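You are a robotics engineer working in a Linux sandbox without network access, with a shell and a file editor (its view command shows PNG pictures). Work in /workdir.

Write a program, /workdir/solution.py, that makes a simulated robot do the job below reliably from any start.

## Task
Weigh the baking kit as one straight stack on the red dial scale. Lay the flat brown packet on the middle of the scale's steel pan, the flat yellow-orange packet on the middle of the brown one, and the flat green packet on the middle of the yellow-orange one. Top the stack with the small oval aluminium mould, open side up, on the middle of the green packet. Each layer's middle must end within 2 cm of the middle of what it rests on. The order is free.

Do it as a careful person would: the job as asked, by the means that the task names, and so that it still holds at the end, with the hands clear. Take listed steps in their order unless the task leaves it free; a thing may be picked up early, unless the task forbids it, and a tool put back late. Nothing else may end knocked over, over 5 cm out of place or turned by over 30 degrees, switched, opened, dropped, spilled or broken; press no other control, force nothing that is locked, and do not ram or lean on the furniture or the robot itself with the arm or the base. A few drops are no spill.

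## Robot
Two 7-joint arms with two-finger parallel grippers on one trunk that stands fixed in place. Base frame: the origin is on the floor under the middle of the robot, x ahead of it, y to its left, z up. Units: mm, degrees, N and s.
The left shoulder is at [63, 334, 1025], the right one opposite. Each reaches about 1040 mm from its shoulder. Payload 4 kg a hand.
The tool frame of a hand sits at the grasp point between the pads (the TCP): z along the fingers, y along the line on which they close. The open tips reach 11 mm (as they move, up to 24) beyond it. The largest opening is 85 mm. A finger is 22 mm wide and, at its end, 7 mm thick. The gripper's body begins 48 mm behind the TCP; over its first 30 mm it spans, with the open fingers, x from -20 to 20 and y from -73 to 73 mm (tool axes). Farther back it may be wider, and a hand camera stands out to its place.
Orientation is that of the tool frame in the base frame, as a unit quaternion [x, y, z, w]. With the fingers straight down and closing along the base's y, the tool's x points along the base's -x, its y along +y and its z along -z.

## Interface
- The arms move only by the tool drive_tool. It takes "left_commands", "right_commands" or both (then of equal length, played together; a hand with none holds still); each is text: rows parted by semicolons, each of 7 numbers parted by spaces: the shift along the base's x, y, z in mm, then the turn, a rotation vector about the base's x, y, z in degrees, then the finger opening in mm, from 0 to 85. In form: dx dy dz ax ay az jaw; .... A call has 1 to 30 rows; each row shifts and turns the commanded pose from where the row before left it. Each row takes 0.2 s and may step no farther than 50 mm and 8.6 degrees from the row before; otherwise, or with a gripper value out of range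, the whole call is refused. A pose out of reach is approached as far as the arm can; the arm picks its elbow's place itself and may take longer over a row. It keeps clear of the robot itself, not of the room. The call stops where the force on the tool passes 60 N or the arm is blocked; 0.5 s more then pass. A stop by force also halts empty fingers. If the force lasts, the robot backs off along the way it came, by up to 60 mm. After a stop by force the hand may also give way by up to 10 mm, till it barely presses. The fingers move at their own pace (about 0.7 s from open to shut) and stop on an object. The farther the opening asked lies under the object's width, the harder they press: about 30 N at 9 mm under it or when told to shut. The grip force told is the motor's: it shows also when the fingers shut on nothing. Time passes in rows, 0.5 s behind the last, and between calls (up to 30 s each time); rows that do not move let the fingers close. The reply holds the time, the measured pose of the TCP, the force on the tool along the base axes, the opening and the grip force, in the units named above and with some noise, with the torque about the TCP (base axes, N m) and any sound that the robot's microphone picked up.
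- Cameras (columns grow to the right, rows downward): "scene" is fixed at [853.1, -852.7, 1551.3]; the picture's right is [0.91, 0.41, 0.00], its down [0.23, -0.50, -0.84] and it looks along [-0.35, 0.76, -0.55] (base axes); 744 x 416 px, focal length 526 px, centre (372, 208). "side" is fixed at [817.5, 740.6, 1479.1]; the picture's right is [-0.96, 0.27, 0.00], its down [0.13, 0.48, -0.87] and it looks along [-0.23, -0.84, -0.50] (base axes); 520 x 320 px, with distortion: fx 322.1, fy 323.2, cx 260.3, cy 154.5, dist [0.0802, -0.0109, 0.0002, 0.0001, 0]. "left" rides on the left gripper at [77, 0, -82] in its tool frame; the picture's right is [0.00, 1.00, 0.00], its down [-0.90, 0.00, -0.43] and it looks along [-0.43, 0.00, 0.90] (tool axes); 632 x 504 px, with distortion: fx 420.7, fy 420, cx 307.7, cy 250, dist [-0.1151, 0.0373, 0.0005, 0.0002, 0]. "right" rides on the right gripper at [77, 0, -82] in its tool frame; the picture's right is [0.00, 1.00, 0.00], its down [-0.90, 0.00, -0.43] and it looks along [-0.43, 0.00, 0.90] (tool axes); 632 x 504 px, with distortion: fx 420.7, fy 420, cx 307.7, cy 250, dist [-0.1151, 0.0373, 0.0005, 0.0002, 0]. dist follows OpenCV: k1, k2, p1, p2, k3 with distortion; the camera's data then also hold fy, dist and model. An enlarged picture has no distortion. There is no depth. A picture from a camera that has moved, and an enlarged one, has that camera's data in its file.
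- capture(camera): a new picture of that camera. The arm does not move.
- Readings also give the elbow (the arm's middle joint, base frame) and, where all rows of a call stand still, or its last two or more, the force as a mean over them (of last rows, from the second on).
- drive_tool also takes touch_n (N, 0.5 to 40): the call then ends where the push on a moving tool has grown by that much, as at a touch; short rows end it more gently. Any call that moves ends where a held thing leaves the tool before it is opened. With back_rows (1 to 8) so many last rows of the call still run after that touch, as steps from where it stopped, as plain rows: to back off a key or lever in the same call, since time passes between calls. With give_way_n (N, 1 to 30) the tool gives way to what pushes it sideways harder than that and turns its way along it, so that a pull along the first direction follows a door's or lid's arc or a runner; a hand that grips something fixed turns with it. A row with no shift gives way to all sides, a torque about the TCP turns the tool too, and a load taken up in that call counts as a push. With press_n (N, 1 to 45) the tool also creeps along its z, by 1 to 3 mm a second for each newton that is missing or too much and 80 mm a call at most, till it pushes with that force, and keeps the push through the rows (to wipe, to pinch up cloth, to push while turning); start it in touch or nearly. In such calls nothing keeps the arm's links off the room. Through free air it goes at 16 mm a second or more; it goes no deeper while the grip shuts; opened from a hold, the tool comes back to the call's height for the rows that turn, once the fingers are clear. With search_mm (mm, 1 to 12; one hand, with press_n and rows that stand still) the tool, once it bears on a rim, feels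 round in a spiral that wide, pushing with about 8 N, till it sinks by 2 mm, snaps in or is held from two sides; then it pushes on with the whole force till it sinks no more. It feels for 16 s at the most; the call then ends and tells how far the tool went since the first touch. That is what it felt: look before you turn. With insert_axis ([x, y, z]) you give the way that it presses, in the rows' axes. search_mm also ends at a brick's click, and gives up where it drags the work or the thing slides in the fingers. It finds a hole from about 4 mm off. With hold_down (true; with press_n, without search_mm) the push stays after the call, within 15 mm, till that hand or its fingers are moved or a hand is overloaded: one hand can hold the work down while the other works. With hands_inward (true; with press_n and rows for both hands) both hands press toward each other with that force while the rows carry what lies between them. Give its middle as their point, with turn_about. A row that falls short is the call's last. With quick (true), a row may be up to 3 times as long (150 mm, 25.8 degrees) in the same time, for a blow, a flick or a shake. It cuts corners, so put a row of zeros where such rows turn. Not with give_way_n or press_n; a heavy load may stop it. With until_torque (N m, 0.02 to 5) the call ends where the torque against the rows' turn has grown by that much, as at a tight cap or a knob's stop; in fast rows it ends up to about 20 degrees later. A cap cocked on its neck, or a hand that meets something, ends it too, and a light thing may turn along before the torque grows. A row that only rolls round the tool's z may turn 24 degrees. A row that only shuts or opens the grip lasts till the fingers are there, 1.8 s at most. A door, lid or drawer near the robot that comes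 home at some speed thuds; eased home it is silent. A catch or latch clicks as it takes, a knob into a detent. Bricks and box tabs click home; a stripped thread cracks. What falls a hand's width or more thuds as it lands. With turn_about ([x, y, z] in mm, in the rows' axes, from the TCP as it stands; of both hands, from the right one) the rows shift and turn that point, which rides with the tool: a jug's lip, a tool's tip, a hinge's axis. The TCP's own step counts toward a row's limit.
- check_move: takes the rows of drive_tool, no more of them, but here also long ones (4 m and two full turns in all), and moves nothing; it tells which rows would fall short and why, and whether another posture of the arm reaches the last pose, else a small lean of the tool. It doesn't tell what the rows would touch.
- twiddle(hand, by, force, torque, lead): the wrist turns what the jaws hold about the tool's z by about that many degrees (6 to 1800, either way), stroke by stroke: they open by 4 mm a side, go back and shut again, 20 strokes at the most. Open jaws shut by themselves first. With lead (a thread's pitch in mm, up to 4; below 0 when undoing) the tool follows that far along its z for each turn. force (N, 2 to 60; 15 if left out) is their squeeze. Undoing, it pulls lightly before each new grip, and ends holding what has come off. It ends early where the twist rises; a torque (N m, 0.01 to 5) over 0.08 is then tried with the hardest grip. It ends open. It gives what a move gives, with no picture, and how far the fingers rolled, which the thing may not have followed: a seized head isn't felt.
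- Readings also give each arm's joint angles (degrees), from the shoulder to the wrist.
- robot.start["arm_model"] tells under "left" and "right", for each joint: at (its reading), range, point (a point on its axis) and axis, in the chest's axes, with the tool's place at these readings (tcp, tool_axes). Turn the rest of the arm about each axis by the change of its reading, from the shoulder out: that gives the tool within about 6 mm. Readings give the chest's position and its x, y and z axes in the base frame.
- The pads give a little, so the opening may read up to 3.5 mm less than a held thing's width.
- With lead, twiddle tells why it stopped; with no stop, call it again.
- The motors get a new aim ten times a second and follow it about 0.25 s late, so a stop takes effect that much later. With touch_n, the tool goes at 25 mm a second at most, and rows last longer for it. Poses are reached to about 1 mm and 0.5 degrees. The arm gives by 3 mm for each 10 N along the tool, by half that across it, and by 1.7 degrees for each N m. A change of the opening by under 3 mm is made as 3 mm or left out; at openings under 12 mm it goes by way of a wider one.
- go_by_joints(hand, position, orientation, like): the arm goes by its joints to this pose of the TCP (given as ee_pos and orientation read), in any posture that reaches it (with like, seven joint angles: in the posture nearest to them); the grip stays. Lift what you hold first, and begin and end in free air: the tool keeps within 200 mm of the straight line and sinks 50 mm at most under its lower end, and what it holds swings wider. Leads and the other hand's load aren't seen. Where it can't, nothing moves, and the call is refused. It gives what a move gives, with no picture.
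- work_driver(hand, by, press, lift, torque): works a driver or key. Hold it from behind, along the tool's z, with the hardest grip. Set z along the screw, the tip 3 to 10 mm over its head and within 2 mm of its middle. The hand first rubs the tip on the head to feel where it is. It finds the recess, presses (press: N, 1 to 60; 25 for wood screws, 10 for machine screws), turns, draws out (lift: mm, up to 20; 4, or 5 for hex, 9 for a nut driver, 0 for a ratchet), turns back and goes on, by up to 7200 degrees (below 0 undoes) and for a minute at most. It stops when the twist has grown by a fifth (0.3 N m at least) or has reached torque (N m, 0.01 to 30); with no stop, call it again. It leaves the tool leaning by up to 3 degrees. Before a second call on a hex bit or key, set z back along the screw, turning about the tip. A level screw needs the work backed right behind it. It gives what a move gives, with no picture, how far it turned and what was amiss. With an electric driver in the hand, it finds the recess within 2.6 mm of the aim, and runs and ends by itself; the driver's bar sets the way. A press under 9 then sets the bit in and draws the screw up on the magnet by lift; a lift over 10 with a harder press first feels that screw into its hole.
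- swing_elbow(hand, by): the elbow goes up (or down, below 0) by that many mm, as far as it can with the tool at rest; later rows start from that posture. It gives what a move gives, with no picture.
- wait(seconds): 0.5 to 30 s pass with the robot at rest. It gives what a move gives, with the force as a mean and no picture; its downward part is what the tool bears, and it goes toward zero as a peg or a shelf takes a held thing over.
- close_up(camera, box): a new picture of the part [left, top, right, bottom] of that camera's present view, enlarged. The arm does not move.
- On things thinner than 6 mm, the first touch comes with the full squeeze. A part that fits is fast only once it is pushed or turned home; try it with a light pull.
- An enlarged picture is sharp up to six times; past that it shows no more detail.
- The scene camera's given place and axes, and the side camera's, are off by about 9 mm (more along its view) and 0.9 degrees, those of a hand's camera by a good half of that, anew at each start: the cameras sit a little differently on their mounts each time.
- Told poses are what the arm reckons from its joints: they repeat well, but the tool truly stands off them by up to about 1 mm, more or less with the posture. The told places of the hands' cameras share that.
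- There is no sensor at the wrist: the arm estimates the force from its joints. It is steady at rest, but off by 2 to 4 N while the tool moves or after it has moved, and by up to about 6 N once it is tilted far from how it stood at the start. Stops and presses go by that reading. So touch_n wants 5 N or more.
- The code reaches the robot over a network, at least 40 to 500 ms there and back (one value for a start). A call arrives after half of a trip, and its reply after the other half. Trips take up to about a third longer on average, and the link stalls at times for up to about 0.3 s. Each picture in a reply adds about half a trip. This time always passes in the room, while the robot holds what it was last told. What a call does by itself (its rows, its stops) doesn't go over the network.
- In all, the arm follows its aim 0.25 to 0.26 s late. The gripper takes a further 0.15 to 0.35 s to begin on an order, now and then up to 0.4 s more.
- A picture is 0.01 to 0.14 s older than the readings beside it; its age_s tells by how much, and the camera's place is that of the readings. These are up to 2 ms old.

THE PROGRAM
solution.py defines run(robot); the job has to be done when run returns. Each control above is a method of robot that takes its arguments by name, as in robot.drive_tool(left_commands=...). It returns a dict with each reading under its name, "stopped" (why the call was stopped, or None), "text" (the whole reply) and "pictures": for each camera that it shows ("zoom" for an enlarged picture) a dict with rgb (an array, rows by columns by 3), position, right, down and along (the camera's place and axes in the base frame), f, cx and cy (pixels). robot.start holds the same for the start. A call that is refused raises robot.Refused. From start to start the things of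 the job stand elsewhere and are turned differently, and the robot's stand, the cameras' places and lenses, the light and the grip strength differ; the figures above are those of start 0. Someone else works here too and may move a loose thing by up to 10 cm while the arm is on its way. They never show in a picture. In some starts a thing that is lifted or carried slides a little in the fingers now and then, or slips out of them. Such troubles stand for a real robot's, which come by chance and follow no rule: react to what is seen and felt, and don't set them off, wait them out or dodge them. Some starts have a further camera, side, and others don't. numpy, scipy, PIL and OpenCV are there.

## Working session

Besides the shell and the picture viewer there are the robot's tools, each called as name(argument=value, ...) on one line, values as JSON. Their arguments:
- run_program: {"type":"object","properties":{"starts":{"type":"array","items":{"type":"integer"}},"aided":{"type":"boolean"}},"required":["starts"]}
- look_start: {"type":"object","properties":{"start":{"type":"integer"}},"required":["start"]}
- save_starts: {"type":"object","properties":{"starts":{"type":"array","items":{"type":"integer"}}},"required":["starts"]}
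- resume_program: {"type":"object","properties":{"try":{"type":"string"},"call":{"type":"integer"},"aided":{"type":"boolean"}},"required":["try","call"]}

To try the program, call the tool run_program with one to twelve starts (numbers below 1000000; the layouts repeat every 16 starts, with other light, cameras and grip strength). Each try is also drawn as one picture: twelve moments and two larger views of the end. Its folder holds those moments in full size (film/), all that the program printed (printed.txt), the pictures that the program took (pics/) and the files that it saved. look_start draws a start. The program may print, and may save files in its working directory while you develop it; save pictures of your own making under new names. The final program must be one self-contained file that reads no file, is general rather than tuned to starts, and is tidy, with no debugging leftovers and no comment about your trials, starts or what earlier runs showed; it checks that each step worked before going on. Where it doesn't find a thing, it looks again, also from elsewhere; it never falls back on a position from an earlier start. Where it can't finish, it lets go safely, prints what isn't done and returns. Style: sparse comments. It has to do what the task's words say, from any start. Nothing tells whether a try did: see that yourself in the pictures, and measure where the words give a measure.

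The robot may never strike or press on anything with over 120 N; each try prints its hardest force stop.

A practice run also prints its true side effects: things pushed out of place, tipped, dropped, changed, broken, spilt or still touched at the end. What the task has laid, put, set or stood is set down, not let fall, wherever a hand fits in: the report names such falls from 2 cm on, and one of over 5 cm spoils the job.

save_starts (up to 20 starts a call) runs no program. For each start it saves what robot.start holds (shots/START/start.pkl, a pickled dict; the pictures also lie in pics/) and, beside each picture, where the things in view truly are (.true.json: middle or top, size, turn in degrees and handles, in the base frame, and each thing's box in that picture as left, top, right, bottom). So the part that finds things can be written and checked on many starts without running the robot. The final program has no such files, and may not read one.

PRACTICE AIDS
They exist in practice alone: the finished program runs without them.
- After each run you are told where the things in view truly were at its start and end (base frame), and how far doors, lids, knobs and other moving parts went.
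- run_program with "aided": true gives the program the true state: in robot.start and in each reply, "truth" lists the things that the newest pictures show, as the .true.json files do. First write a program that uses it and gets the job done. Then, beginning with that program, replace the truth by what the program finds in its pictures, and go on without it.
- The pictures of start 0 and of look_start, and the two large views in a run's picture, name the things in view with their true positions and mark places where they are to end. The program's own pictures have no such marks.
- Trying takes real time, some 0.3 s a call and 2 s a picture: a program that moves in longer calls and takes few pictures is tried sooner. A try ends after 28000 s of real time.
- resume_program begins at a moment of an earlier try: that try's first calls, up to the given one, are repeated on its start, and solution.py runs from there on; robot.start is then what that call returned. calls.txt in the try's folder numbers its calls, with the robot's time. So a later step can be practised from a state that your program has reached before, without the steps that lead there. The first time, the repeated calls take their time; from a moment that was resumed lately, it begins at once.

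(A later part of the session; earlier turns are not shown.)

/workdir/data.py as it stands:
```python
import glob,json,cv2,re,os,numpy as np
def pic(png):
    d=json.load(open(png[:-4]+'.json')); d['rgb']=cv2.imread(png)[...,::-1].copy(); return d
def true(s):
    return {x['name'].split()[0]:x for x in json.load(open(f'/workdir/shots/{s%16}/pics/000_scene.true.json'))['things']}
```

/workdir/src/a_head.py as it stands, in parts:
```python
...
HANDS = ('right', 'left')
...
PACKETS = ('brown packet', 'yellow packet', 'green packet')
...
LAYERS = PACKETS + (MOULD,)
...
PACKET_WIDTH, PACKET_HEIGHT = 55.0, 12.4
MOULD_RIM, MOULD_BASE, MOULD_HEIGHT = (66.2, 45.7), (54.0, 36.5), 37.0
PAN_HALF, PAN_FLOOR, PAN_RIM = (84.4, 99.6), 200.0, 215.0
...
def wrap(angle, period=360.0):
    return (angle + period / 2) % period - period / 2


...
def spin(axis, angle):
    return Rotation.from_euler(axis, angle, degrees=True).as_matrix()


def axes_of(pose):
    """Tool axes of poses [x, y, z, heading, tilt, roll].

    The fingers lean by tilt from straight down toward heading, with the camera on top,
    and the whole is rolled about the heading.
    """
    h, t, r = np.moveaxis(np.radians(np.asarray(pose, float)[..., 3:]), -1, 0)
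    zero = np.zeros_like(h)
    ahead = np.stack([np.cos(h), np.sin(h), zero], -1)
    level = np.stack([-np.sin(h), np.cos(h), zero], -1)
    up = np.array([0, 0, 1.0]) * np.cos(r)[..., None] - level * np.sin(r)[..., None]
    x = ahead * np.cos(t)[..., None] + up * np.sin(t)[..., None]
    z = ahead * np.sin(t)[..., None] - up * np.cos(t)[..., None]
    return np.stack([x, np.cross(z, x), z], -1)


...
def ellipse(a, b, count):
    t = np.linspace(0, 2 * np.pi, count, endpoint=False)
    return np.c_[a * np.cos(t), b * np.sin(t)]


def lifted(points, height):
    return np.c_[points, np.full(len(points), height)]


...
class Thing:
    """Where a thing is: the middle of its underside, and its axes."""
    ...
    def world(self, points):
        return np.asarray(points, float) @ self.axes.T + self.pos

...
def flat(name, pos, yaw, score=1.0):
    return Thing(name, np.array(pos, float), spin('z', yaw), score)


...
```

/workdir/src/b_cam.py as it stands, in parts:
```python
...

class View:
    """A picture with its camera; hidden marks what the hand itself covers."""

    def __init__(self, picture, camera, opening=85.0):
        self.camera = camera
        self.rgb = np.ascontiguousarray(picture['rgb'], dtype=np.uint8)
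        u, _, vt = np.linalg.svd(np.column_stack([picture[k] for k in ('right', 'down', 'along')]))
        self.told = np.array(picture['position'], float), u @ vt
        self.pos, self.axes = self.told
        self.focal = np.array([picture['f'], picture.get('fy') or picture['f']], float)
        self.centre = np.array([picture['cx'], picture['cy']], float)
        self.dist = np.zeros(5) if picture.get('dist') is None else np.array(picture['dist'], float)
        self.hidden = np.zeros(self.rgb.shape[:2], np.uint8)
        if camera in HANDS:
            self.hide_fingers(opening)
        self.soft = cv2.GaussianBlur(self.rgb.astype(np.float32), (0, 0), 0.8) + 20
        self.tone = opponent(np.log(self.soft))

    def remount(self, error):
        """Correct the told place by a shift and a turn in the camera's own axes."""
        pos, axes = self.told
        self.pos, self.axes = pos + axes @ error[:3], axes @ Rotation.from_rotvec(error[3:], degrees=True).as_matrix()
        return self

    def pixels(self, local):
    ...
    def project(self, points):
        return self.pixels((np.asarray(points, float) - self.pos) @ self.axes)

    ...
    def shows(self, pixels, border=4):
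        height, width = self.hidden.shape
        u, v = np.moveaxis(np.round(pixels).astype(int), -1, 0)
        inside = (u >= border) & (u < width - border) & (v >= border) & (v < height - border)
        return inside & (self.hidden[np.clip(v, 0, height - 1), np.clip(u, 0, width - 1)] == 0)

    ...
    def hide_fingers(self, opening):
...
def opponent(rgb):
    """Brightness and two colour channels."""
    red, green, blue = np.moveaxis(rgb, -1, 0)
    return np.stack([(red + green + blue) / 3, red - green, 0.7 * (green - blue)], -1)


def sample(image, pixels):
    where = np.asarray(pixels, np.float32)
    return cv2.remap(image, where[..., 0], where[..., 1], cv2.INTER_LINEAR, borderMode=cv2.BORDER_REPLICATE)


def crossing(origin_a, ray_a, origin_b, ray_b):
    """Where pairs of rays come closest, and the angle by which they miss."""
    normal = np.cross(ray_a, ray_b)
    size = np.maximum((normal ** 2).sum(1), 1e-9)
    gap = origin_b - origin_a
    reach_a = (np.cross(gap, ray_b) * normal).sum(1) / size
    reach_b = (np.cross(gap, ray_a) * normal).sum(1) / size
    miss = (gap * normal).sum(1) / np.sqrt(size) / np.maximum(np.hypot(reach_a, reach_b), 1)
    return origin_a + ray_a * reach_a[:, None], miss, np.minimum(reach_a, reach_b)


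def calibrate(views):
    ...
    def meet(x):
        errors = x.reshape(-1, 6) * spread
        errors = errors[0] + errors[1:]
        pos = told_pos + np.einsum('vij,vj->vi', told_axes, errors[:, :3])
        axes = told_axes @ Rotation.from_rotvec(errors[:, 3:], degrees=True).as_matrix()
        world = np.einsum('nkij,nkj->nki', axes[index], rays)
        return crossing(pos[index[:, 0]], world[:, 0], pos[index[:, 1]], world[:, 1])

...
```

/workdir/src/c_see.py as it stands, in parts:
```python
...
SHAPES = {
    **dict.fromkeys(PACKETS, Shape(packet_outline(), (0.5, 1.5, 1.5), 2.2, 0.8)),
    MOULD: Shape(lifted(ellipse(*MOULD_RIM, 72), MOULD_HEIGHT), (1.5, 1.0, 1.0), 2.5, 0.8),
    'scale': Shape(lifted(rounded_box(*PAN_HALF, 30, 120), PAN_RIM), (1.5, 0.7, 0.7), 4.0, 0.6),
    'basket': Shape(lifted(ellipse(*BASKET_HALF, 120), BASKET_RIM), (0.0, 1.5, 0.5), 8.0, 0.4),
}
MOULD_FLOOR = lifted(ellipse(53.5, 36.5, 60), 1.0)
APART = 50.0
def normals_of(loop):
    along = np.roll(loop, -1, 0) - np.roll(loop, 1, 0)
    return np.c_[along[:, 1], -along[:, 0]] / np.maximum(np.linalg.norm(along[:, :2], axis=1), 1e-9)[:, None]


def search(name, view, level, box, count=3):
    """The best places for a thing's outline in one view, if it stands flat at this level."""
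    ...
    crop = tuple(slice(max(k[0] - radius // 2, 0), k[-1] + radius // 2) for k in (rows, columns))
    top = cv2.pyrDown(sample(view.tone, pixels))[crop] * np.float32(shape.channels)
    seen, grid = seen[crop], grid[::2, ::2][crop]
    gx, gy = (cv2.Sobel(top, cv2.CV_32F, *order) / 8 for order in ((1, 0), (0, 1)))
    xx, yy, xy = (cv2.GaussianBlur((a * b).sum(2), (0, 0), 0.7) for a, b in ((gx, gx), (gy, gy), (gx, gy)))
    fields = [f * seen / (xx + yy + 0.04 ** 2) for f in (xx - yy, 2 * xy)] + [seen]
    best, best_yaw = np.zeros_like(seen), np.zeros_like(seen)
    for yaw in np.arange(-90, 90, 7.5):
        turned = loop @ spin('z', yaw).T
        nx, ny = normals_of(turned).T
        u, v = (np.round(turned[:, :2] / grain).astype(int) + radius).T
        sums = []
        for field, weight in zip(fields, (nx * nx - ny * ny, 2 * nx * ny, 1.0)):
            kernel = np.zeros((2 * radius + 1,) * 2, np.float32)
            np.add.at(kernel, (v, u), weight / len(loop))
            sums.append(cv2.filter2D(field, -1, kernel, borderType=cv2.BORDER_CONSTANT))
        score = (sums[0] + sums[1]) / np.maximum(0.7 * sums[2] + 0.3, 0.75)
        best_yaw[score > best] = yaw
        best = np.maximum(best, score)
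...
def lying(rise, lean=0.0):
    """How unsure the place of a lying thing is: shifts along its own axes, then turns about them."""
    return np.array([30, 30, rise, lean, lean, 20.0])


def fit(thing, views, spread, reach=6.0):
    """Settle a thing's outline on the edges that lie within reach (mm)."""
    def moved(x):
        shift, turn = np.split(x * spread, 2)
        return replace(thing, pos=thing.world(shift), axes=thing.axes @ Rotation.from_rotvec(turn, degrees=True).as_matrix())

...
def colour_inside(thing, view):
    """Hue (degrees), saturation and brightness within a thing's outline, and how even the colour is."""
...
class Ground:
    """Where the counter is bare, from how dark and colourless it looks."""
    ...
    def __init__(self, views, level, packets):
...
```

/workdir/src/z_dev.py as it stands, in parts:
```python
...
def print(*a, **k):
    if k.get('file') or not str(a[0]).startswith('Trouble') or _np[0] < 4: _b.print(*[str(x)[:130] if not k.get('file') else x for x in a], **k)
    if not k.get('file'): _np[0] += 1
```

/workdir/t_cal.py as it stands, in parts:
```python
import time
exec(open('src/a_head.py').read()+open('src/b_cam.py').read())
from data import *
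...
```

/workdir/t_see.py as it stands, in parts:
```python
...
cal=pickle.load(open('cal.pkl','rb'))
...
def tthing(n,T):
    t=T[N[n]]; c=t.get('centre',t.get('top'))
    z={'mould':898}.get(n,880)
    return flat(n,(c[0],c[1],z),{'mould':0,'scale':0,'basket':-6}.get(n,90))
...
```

View /workdir/start0/pics/000_scene.png

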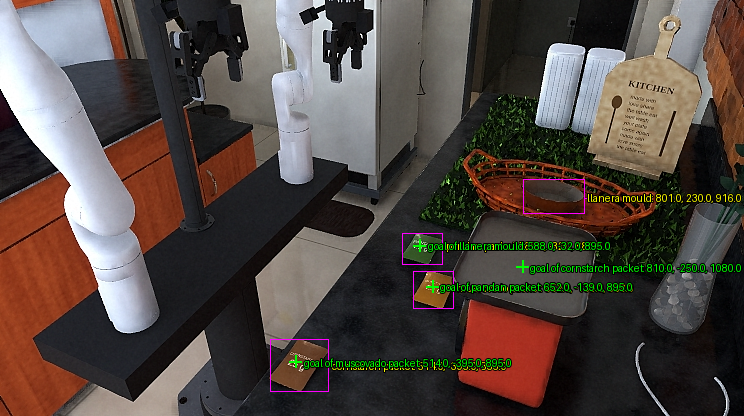

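```bash
cd /workdir && cat t_see.py | head -30; cat > t_col3.py <<'EOF'
from t_see import *
import re
runs=[(s,f'runs/007_start{s}',{h:cal[s,h] for h in HANDS}) for s in (1,3,4,6,8,10,12,15)]
for d in sorted(glob.glob('runs/009*')+glob.glob('runs/01*')):
    m=re.search(r"SURVEY.*(\{.*\})",open(d+'/log.txt').read())
    if m: runs.append((int(d.split('start')[1]),d,{h:np.array(v) for h,v in eval(m[1]).items()}))
np.set_printoptions(precision=2,suppress=True,linewidth=200)
for s,d,M in runs:
    T=true(s)
    for h in HANDS:
        V=[View(pic(f),h).remount(M[h]) for f in sorted(glob.glob(f'{d}/pics/*_{h}.png'))[:5]]
        g=Ground(V,880,[])
        cs=[]
        for v in V:
            px=v.project(lifted(g.spots,880)); px=px[v.shows(px)]
            if len(px): cs.append(sample(cv2.GaussianBlur(v.tone,(0,0),3),px[None])[0])
        cast=np.median(np.vstack(cs),0)
        o=[]
        for n in PACKETS:
            c=[]
            for v in V:
                t=fit(tthing(n,T),[v],lying(1))
                if t.score>.85 and colour_inside(t,v)[3]>.6:
                    loop=SHAPES[n].loop
                    px=v.project(t.world(np.vstack([loop*(k,k,1) for k in (.65,.75,.85)]))); px=px[v.shows(px)]
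                    c.append(np.median(sample(v.tone,px[None])[0],0))
            if c: c=np.array(c); o.append('%s %s'%(n[0],np.median(c,0)))
        print(s,h[0],'cast',cast,' | '.join(o))
EOF
python3 t_col3.py
```

```text
import time,pickle
exec(''.join(open(f'src/{n}.py').read() for n in ('a_head','b_cam','c_see')))
from data import *
cal=pickle.load(open('cal.pkl','rb'))
N={'brown packet':'cornstarch','yellow packet':'muscovado','green packet':'pandan','mould':'llanera','scale':'dial','basket':'llanera'}
def tthing(n,T):
    t=T[N[n]]; c=t.get('centre',t.get('top'))
    z={'mould':898}.get(n,880)
    return flat(n,(c[0],c[1],z),{'mould':0,'scale':0,'basket':-6}.get(n,90))
if __name__=='__main__':
  import collections
  E=collections.defaultdict(list); C=collections.defaultdict(list)
  for s in (1,3,4,6,8,10,12,15):
    T=true(s)
    for f in sorted(glob.glob(f'runs/007_start{s}/pics/*.png')):
        h=f[:-4].split('_')[-1]
        if h not in HANDS: continue
        v=View(pic(f),h).remount(cal[s,h])
        for n in N:
            t=tthing(n,T)
            sh,shown=support(t,v)
            if shown<.8: continue
            r=fit(t,[v],rise=.3); r2=fit(t,[v],rise=30)
            d=np.linalg.norm(v.pos-t.pos-(0,0,SHAPES[n].loops[0][0,2]))
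            E[n if n not in PACKETS else 'packet',d<330].append([*(r.pos-t.pos)[:2],wrap(r.yaw-t.yaw,180),r.score,(r2.pos-t.pos)[2]])
            if r.score>.6: C[n].append(colour_inside(r,v))
  np.set_printoptions(precision=2,suppress=True,linewidth=150)
  for k,e in E.items():
    e=np.array(e); print(k,len(e),'med',np.median(e,0),'p10',np.percentile(e,10,0),'p90',np.percentile(e,90,0))
  for k,e in C.items():
1 r cast [ 4.    0.07 -0.01] b [4.55 0.43 0.29] | y [4.64 0.45 0.63] | g [ 4.38 -0.28  0.44]
1 l cast [ 3.97 -0.   -0.03] b [4.69 0.36 0.26] | y [4.83 0.36 0.59] | g [ 4.47 -0.34  0.43]
3 r cast [ 4.1  -0.   -0.02] b [4.34 0.44 0.27] | y [4.69 0.39 0.62] | g [ 4.48 -0.36  0.46]
3 l cast [ 3.83  0.09 -0.  ] y [4.7  0.4  0.63] | g [ 4.43 -0.33  0.44]
4 r cast [ 4.03  0.   -0.02] b [4.65 0.37 0.29] | y [4.78 0.36 0.64] | g [ 4.44 -0.3   0.46]
4 l cast [ 4.06  0.02 -0.  ] b [4.56 0.41 0.29] | y [4.85 0.39 0.65] | g [ 4.32 -0.28  0.46]
6 r cast [ 4.15 -0.   -0.05] b [4.67 0.38 0.26] | y [4.77 0.38 0.61] | g [ 4.47 -0.33  0.43]
6 l cast [3.87 0.09 0.  ] b [4.66 0.4  0.28] | y [4.77 0.39 0.64] | g [ 4.43 -0.31  0.46]
8 r cast [ 3.98  0.05 -0.01] b [4.45 0.42 0.28] | y [4.61 0.42 0.62] | g [ 4.27 -0.23  0.43]
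8 l cast [ 3.91 -0.04 -0.02] y [4.66 0.34 0.58] | g [ 4.18 -0.29  0.41]
10 r cast [ 4.04  0.03 -0.01] b [4.56 0.46 0.3 ] | y [4.73 0.41 0.63] | g [ 4.44 -0.31  0.44]
10 l cast [ 4.11 -0.03 -0.03] y [4.76 0.35 0.62] | g [ 4.47 -0.37  0.44]
12 r cast [ 4.03  0.05 -0.02] b [4.59 0.44 0.28] | y [4.68 0.42 0.62] | g [ 4.49 -0.31  0.44]
12 l cast [3.9  0.04 0.01] y [4.66 0.4  0.65] | g [ 4.46 -0.33  0.45]
15 r cast [ 4.09  0.01 -0.05] b [4.57 0.38 0.25] | y [4.78 0.36 0.61] | g [ 4.48 -0.36  0.43]
15 l cast [ 3.99  0.06 -0.03] b [4.68 0.39 0.25] | y [4.87 0.38 0.55] | g [ 4.49 -0.33  0.44]
32 r cast [4.08 0.05 0.01] b [4.61 0.42 0.32] | y [4.7  0.42 0.66] | g [ 4.43 -0.35  0.48]
32 l cast [ 3.86  0.09 -0.01] y [4.73 0.4  0.61] | g [ 4.41 -0.35  0.44]
33 r cast [ 4.06 -0.   -0.03] b [4.62 0.36 0.27] | y [4.68 0.37 0.62] | g [ 4.33 -0.34  0.42]
33 l cast [3.85 0.04 0.01] b [4.61 0.39 0.28] | y [4.65 0.4  0.61] | g [ 4.38 -0.3   0.45]
34 r cast [ 4.02  0.05 -0.  ] b [4.44 0.42 0.28] | y [4.59 0.42 0.63] | g [ 4.29 -0.31  0.44]
34 l cast [ 3.9   0.07 -0.  ] b [4.59 0.38 0.27] | y [4.62 0.4  0.57] | g [ 4.41 -0.34  0.44]
35 r cast [ 4.12  0.   -0.02] b [4.42 0.46 0.29] | y [4.71 0.39 0.64] | g [ 4.49 -0.34  0.46]
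35 l cast [3.87 0.07 0.  ] y [4.66 0.38 0.64] | g [ 4.39 -0.36  0.45]
36 r cast [4.08 0.09 0.21] b [4.54 0.39 0.49] | y [4.67 0.39 0.83] | g [ 4.37 -0.29  0.69]
36 l cast [3.98 0.03 0.  ] b [4.63 0.41 0.3 ] | y [4.78 0.4  0.61] | g [ 4.26 -0.27  0.45]
```

```bash
cd /workdir && cat > t_col4.py <<'EOF'
from t_see import *
np.set_printoptions(precision=2,suppress=True,linewidth=200)
def grey_of(rgbs):
    c=np.vstack([cv2.resize(r,None,fx=1/8,fy=1/8,interpolation=cv2.INTER_AREA).reshape(-1,3) for r in rgbs]).astype(float)
    c=c[(c.min(1)>12)&(c.max(1)<235)]
    c=np.log(c); c-=c.mean(1,keepdims=True)
    g=np.zeros(3)
    for r in (.4,.3,.2,.15,.1,.1): g=np.median(c[np.linalg.norm(c-g,axis=1)<r],0)
    return g
for d in sorted(glob.glob('shots/*'),key=lambda d:int(d.split('/')[1])):
    print(d,*[(grey_of([pic(f'{d}/pics/000_{h}.png')['rgb']]), int(pic(f'{d}/pics/000_{h}.png')['rgb'].mean())) for h in HANDS])
for d in sorted(glob.glob('runs/01*')):
    print(d,*[grey_of([pic(f)['rgb'] for f in sorted(glob.glob(f'{d}/pics/*_{h}.png'))[:5]]) for h in HANDS])
EOF
python3 t_col4.py | sed 's/array//g'
```

```text
shots/0 (([ 0.04,  0.  , -0.04]), 82) (([ 0.09, -0.  , -0.08]), 75)
shots/1 (([ 0.13, -0.01, -0.12]), 74) (([ 0.05,  0.01, -0.06]), 91)
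shots/2 (([-0.07,  0.  ,  0.07]), 73) (([ 0.09,  0.01, -0.1 ]), 89)
shots/3 (([-0.03,  0.  ,  0.03]), 80) (([ 0.1,  0. , -0.1]), 77)
shots/4 (([ 0.04,  0.01, -0.05]), 84) (([ 0.1 ,  0.01, -0.11]), 86)
shots/5 (([ 0.09,  0.  , -0.09]), 64) (([ 0.08,  0.01, -0.08]), 68)
shots/6 (([ 0.06,  0.  , -0.06]), 88) (([ 0.09,  0.01, -0.1 ]), 77)
shots/7 (([ 0.06,  0.01, -0.08]), 79) (([ 0.09,  0.01, -0.1 ]), 78)
shots/8 (([ 0.1, -0. , -0.1]), 68) (([ 0.05,  0.02, -0.06]), 70)
shots/9 (([ 0.07,  0.01, -0.08]), 81) (([ 0.02,  0.01, -0.03]), 90)
shots/10 (([-0.01, -0.02,  0.03]), 75) (([ 0.06,  0.01, -0.08]), 89)
shots/11 (([-0.02, -0.01,  0.03]), 105) (([ 0.09,  0.01, -0.1 ]), 88)
shots/12 (([ 0.1 , -0.01, -0.1 ]), 76) (([ 0.11,  0.01, -0.12]), 73)
shots/13 (([-0.02, -0.01,  0.03]), 75) (([ 0.13,  0.01, -0.14]), 79)
shots/14 (([ 0.13,  0.01, -0.14]), 83) (([ 0.09,  0.02, -0.11]), 97)
shots/15 (([-0.07, -0.02,  0.09]), 82) (([ 0.08, -0.01, -0.07]), 90)
shots/16 (([-0.02, -0.01,  0.03]), 88) (([ 0.05,  0.02, -0.08]), 82)
shots/17 (([ 0.14, -0.01, -0.13]), 74) (([ 0.08,  0.  , -0.08]), 90)
shots/18 (([ 0.06,  0.01, -0.07]), 83) (([ 0.1 , -0.01, -0.09]), 94)
shots/19 (([ 0.06,  0.  , -0.06]), 74) (([ 0.06,  0.02, -0.07]), 78)
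shots/20 (([ 0.09,  0.01, -0.1 ]), 79) (([ 0.1 ,  0.01, -0.11]), 67)
shots/21 (([-0.09,  0.  ,  0.09]), 79) (([ 0.08,  0.01, -0.09]), 70)
shots/22 (([ 0.16, -0.01, -0.15]), 86) (([ 0.1,  0. , -0.1]), 76)
shots/23 (([ 0.1, -0. , -0.1]), 81) (([ 0.14,  0.  , -0.14]), 60)
shots/24 (([-0.05, -0.02,  0.07]), 77) (([ 0.09, -0.  , -0.09]), 76)
shots/25 (([ 0.06,  0.01, -0.07]), 83) (([ 0.04,  0.02, -0.05]), 71)
shots/26 (([-0.05, -0.01,  0.07]), 79) (([ 0.12,  0.  , -0.12]), 75)
shots/27 (([ 0.02, -0.01,  0.03]), 90) (([ 0.  ,  0.01, -0.01]), 87)
shots/28 (([-0.08, -0.01,  0.09]), 98) (([ 0.06,  0.  , -0.06]), 87)
shots/29 (([ 0.12,  0.  , -0.12]), 88) (([ 0.14,  0.  , -0.15]), 77)
shots/30 (([-0.06,  0.  ,  0.06]), 96) (([ 0.07,  0.01, -0.08]), 90)
shots/31 (([ 0.03, -0.01, -0.01]), 89) (([ 0.07, -0.01, -0.06]), 92)
shots/1000 (([ 0.05,  0.01, -0.07]), 83) (([ 0.04,  0.01, -0.03]), 92)
shots/2001 (([ 0.08,  0.01, -0.07]), 73) (([ 0.18,  0.  , -0.18]), 82)
shots/30002 (([ 0.06,  0.  , -0.07]), 80) (([ 0.05,  0.  , -0.05]), 80)
shots/400003 (([-0.02, -0.01,  0.04]), 80) (([ 0.03,  0.01, -0.04]), 93)
runs/010_start33 [-0.04 -0.    0.05] [ 0.02  0.   -0.01]
runs/010_start34 [ 0.02 -0.01 -0.01] [ 0.02 -0.   -0.01]
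runs/010_start35 [-0.02 -0.01  0.02] [ 0.    0.01 -0.01]
runs/010_start36 [ 0.16  0.15 -0.31] [ 0.05  0.   -0.04]
```

```bash
cd /workdir && cat mont.py; python3 - <<'EOF'
import cv2,numpy as np
a=[cv2.imread(f'/workdir/runs/010_start36/pics/{n}.png') for n in ('005_right','011_right','022_left','025_left')]
cv2.imwrite('/workdir/v/a.png',cv2.resize(np.vstack([np.hstack(a[:2]),np.hstack(a[2:])]),None,fx=.7,fy=.7,interpolation=cv2.INTER_AREA))
EOF
```

```text
import sys,cv2,numpy as np
def mont(files,out,cols,w=None):
    ims=[cv2.imread(f) if isinstance(f,str) else f for f in files]
    w=w or ims[0].shape[1]
    ims=[cv2.resize(i,(w,int(i.shape[0]*w/i.shape[1])),interpolation=cv2.INTER_AREA if w<i.shape[1] else cv2.INTER_CUBIC) for i in ims]
    h=max(i.shape[0] for i in ims)
    rows=-(-len(ims)//cols)
    M=np.zeros((rows*h,cols*w,3),np.uint8)
    for k,i in enumerate(ims): M[k//cols*h:k//cols*h+i.shape[0],k%cols*w:(k%cols+1)*w]=i
    cv2.imwrite(out,M)
if __name__=='__main__':
    mont(sys.argv[4:],sys.argv[1],int(sys.argv[2]),int(sys.argv[3]))
```

View /workdir/v/a.png

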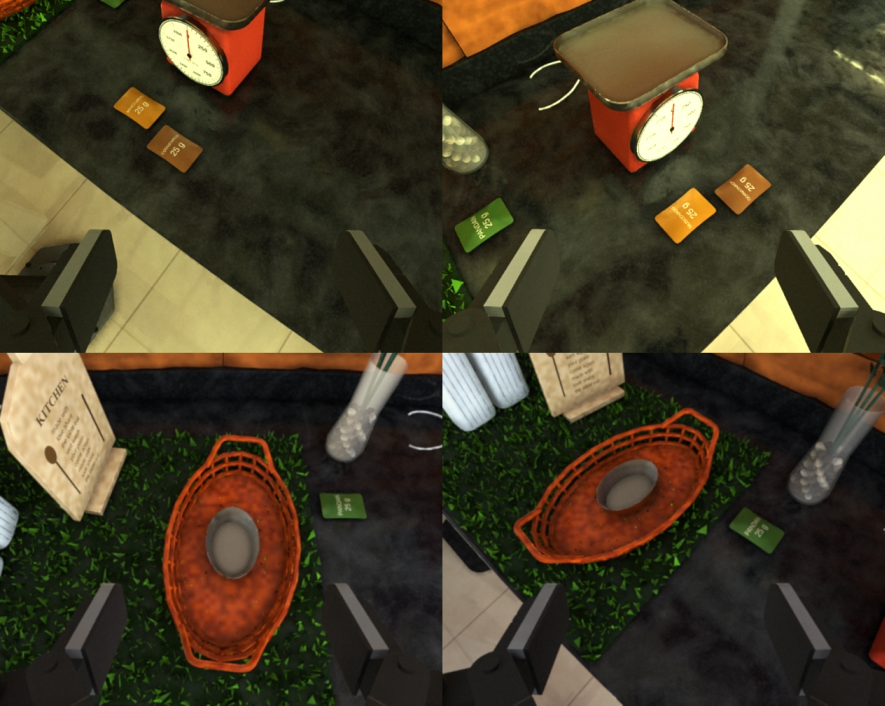

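```bash
cd /workdir && cp -r src src_v1 && python3 - <<'EOF'
import re
p='src/b_cam.py'; s=open(p).read()
s=s.replace('''    def __init__(self, picture, camera, opening=85.0):
        self.camera = camera
        self.rgb = np.ascontiguousarray(picture['rgb'], dtype=np.uint8)
''','''    def __init__(self, picture, hand, opening=85.0, error=np.zeros(6), gains=np.ones(3)):
        self.hand = hand
        self.rgb = np.ascontiguousarray(picture['rgb'], dtype=np.uint8)
''')
s=s.replace('''        self.pos, self.axes = self.told
''','')
s=s.replace('''        if camera in HANDS:
            self.hide_fingers(opening)
        self.soft = cv2.GaussianBlur(self.rgb.astype(np.float32), (0, 0), 0.8) + 20
        self.tone = opponent(np.log(self.soft))

    def remount(self, error):
        """Correct the told place by a shift and a turn in the camera's own axes."""
        pos, axes = self.told
        self.pos, self.axes = pos + axes @ error[:3], axes @ Rotation.from_rotvec(error[3:], degrees=True).as_matrix()
        return self
''','''        self.hide_fingers(opening)
        self.correct(error, gains)

    def correct(self, error, gains):
        """Apply a shift and a turn in the camera's own axes to its told place, and gains to its colours."""
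        pos, axes = self.told
        self.pos, self.axes = pos + axes @ error[:3], axes @ turned(error[3:])
        self.soft = cv2.GaussianBlur(self.rgb * np.float32(gains), (0, 0), 0.8) + GLOW
        self.tone = opponent(np.log(self.soft))
''')
s=s.replace('''class View:
''','''GLOW = 20.0  # added to every colour value, so that grain in the dark makes no edges


class View:
''')
s=s.replace("told_axes @ Rotation.from_rotvec(errors[:, 3:], degrees=True).as_matrix()","told_axes @ turned(errors[:, 3:])")
s=s.replace('''def crossing(''','''def white_balance(views):
    """Gains that make the commonest colour, which is the counter's, a dark neutral grey."""
    small = [cv2.resize(view.rgb, None, fx=1 / 8, fy=1 / 8, interpolation=cv2.INTER_AREA) for view in views]
    colours = np.log(np.vstack(small).reshape(-1, 3) + 1.0)
    colours = colours[colours.max(1) < math.log(235)]
    chroma = colours[:, ::2] - colours[:, 1:2]
    counts, *edges = np.histogram2d(*chroma.T, bins=41, range=[(-0.82, 0.82)] * 2)
    peak = np.unravel_index(cv2.GaussianBlur(counts, (0, 0), 1.5).argmax(), counts.shape)
    grey = colours[np.linalg.norm(chroma - [edge[k] + 0.02 for edge, k in zip(edges, peak)], axis=1) < 0.15]
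    light = grey.mean(1, keepdims=True)
    return 32 / np.exp(np.percentile(light, 35) + np.median(grey - light, 0))


def crossing(''')
open(p,'w').write(s)
p='src/a_head.py'; s=open(p).read()
s=s.replace('''def axes_of(''','''def turned(rotation_vector):
    return Rotation.from_rotvec(rotation_vector, degrees=True).as_matrix()


def axes_of(''')
s=s.replace("MOULD_RIM, MOULD_BASE, MOULD_HEIGHT = (66.2, 45.7)","MOULD_RIM, MOULD_BASE, MOULD_HEIGHT = (65.8, 45.5)")
open(p,'w').write(s)
p='src/c_see.py'; s=open(p).read()
s=s.replace("MOULD_FLOOR = lifted(ellipse(53.5, 36.5, 60), 1.0)","MOULD_FLOOR = lifted(ellipse(50.5, 34.7, 60), 7.6)")
s=s.replace("thing.axes @ Rotation.from_rotvec(turn, degrees=True).as_matrix()","thing.axes @ turned(turn)")
s=s.replace('''        turned = loop @ spin('z', yaw).T
        nx, ny = normals_of(turned).T
        u, v = (np.round(turned[:, :2] / grain)''','''        outline = loop @ spin('z', yaw).T
        nx, ny = normals_of(outline).T
        u, v = (np.round(outline[:, :2] / grain)''')
open(p,'w').write(s)
EOF
cat > looks.py <<'EOF'
import pickle,glob,sys,time,re
exec(''.join(open(f'/workdir/src/{n}.py').read() for n in ('a_head','b_cam','c_see')))
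from data import pic,true
np.set_printoptions(precision=1,suppress=True,linewidth=200)
def survey_views(d,h): return [View(pic(f),h) for f in sorted(glob.glob(f'{d}/pics/*_{h}.png'))[:5]]
def looks(pattern,keep=lambda l:True):
    for d in sorted(glob.glob(f'/workdir/runs/{pattern}')):
        try: L=pickle.load(open(d+'/looks.pkl','rb'))
        except FileNotFoundError: continue
        G={h:white_balance(survey_views(d,h)) for h in HANDS}
        P=[f for f in sorted(glob.glob(d+'/pics/*.png')) if not f.split('/')[-1].startswith('000')]
        for l in L:
            if not keep(l): continue
            l['file']=P[l['cap']-1]; l['view']=View(pic(l['file']),l['hand'],l['width'],l['mount'],G[l['hand']])
            l['thing']=Thing(l['name'],l['pos'],l['axes']); T=l['truth']
            if T and T.get('centre') and l['name'] in LAYERS:
                yaw=(T.get('yaw') or 0)+90*(l['name'] in PACKETS); yaw=l['thing'].yaw+wrap(yaw-l['thing'].yaw,180)
                l['true']=flat(l['name'],np.array(T['centre'])-(0,0,6 if l['name'] in PACKETS else 18.5),yaw); l['tilt']=T.get('tilt') or 0
            else: l['true']=None
            yield l
N={'brown packet':'cornstarch','yellow packet':'muscovado','green packet':'pandan','mould':'llanera','scale':'dial','basket':'llanera'}
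def tthing(n,T):
    t=T[N[n]]; c=t.get('centre',t.get('top'))
    return flat(n,(c[0],c[1],{'mould':898}.get(n,880)),{'mould':0,'scale':0,'basket':-6}.get(n,90))
def surveys(pattern='*'):
    cal=pickle.load(open('/workdir/cal.pkl','rb'))
    for d in sorted(glob.glob(f'/workdir/runs/{pattern}')):
        s=int(d.split('start')[1])
        if '/007_' in d: M={h:cal[s,h] for h in HANDS}
        else:
            try: m=re.search(r"SURVEY.*?(\{.*?\})",open(d+'/log.txt').read())
            except FileNotFoundError: continue
            if not m: continue
            M={h:np.array(v) for h,v in eval(m[1]).items()}
        V=[]
        for h in HANDS:
            vs=survey_views(d,h); g=white_balance(vs)
            for v in vs: v.correct(M[h],g); v.gains=g
            V+=vs
        yield s,d,V
EOF
cat > t_col5.py <<'EOF'
from looks import *
import collections
np.set_printoptions(precision=2,suppress=True,linewidth=200)
def col(t,v):
    loop=SHAPES[t.name].loop
    px=v.project(t.world(np.vstack([loop*(k,k,1) for k in (.65,.75,.85)]))); px=px[v.shows(px)]
    if len(px)<20: return None
    c=opponent(np.log(sample(v.soft,px[None])[0]-GLOW+4)); m=np.median(c,0)
    return np.r_[m,np.mean(np.linalg.norm(c[:,1:]-m[1:],axis=1)<.2)]
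C=collections.defaultdict(list)
for s,d,V in surveys():
    print(s,V[0].gains,V[-1].gains)
    T=true(s)
    for n in N:
        for v in V:
            t=fit(tthing(n,T),[v],lying(1))
            if t.score>SHAPES[n].needed and col(t,v) is not None: C[n,'survey'].append(col(t,v))
for l in looks('0*',lambda l:True):
    t=l['true'] or l['thing']; t=fit(t,[l['view']],lying(2,2))
    if t.score>.8 and col(t,l['view']) is not None: C[l['name'],l['kind']].append(col(t,l['view']))
for k in sorted(C):
    e=np.array(C[k]); print(k,len(e),'min',e.min(0),'p5',np.percentile(e,5,0),'med',np.median(e,0),'p95',np.percentile(e,95,0),'max',e.max(0))
EOF
python3 t_col5.py
```

```text
1 [0.91 0.97 0.97] [0.88 0.86 0.82]
10 [0.87 0.89 0.87] [0.86 0.83 0.8 ]
12 [0.9  0.93 0.91] [0.93 0.96 1.01]
15 [0.91 0.89 0.8 ] [0.83 0.86 0.83]
3 [0.9  0.88 0.85] [0.88 0.91 0.93]
4 [0.9  0.87 0.84] [0.82 0.86 0.89]
6 [0.82 0.8  0.74] [0.91 0.94 0.95]
8 [0.95 0.98 0.98] [1.02 0.97 0.98]
32 [0.84 0.87 0.91] [0.9  0.92 0.92]
33 [0.93 0.9  0.86] [0.94 0.97 1.  ]
34 [0.95 0.98 0.98] [0.88 0.91 0.93]
35 [0.83 0.82 0.8 ] [0.87 0.87 0.9 ]
36 [0.74 0.75 1.18] [0.89 0.93 0.98]
('basket', 'survey') 52 min [3.54 0.85 0.42 0.67] p5 [3.62 0.86 0.45 0.73] med [3.82 0.89 0.51 0.8 ] p95 [4.01 0.91 0.56 0.89] max [4.03 0.92 0.59 0.97]
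('brown packet', 'free') 10 min [4.07 0.43 0.34 0.95] p5 [4.09 0.43 0.34 0.95] med [4.34 0.46 0.36 0.98] p95 [4.44 0.49 0.39 0.99] max [4.5  0.51 0.39 0.99]
('brown packet', 'held') 16 min [3.62 0.41 0.34 0.88] p5 [3.73 0.43 0.35 0.93] med [3.91 0.46 0.37 0.98] p95 [4.12 0.47 0.41 0.99] max [4.13 0.47 0.44 0.99]
('brown packet', 'held-view') 3 min [4.15 0.47 0.37 0.95] p5 [4.15 0.47 0.37 0.95] med [4.16 0.5  0.38 0.97] p95 [4.18 0.5  0.39 0.97] max [4.19 0.5  0.39 0.97]
('brown packet', 'survey') 74 min [3.86 0.39 0.29 0.72] p5 [3.95 0.42 0.31 0.87] med [4.26 0.45 0.37 0.97] p95 [4.45 0.55 0.39 1.  ] max [4.6  0.57 0.41 1.  ]
('green packet', 'free') 29 min [ 4.   -0.42  0.54  0.91] p5 [ 4.15 -0.39  0.55  0.92] med [ 4.38 -0.39  0.55  0.93] p95 [ 4.44 -0.33  0.58  0.96] max [ 4.47 -0.3   0.58  0.97]
('green packet', 'held') 12 min [ 3.67 -0.44  0.53  0.87] p5 [ 3.72 -0.43  0.54  0.91] med [ 3.81 -0.37  0.59  0.95] p95 [ 4.07 -0.35  0.6   0.97] max [ 4.14 -0.35  0.61  0.98]
('green packet', 'held-view') 2 min [ 3.93 -0.37  0.56  0.93] p5 [ 3.94 -0.37  0.57  0.93] med [ 4.   -0.37  0.58  0.93] p95 [ 4.07 -0.36  0.59  0.94] max [ 4.08 -0.36  0.59  0.94]
('green packet', 'survey') 107 min [ 3.49 -0.46  0.51  0.78] p5 [ 3.81 -0.45  0.52  0.84] med [ 4.09 -0.4   0.56  0.92] p95 [ 4.28 -0.33  0.6   0.96] max [ 4.35 -0.23  0.64  1.  ]
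('mould', 'free') 14 min [4.24 0.04 0.07 0.97] p5 [4.26 0.04 0.07 0.98] med [4.57 0.06 0.09 1.  ] p95 [4.77 0.08 0.11 1.  ] max [4.79 0.08 0.11 1.  ]
('mould', 'held') 19 min [4.07 0.01 0.05 1.  ] p5 [4.09 0.02 0.05 1.  ] med [4.4  0.06 0.09 1.  ] p95 [4.69 0.08 0.11 1.  ] max [4.75 0.08 0.12 1.  ]
('mould', 'survey') 65 min [4.06 0.03 0.06 0.95] p5 [4.15 0.05 0.07 0.98] med [4.32 0.07 0.08 1.  ] p95 [4.47 0.12 0.1  1.  ] max [4.56 0.14 0.12 1.  ]
('scale', 'free') 2 min [4.56 0.07 0.08 1.  ] p5 [4.56 0.07 0.09 1.  ] med [4.58 0.08 0.09 1.  ] p95 [4.6  0.08 0.09 1.  ] max [4.61 0.08 0.09 1.  ]
('scale', 'held-view') 13 min [4.51 0.06 0.04 0.77] p5 [4.52 0.06 0.04 0.77] med [4.6  0.07 0.09 0.79] p95 [4.66 0.08 0.1  0.95] max [4.67 0.08 0.1  0.96]
('scale', 'survey') 43 min [4.09 0.07 0.05 0.92] p5 [4.15 0.07 0.07 0.93] med [4.51 0.13 0.1  1.  ] p95 [4.63 0.22 0.12 1.  ] max [4.69 0.34 0.14 1.  ]
('yellow packet', 'free') 8 min [4.18 0.41 0.74 0.79] p5 [4.2  0.42 0.75 0.81] med [4.31 0.46 0.79 0.88] p95 [4.47 0.47 0.8  0.93] max [4.52 0.47 0.81 0.93]
('yellow packet', 'held') 16 min [3.76 0.43 0.7  0.49] p5 [3.82 0.43 0.71 0.5 ] med [4.06 0.46 0.82 0.65] p95 [4.2  0.48 0.87 0.84] max [4.24 0.49 0.87 0.86]
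('yellow packet', 'held-view') 3 min [4.3  0.46 0.85 0.61] p5 [4.31 0.47 0.85 0.62] med [4.35 0.48 0.85 0.64] p95 [4.41 0.48 0.87 0.65] max [4.42 0.48 0.88 0.65]
('yellow packet', 'survey') 89 min [4.15 0.38 0.62 0.51] p5 [4.22 0.39 0.71 0.72] med [4.4  0.43 0.79 0.92] p95 [4.6  0.45 0.83 0.99] max [4.64 0.46 0.87 1.  ]
```

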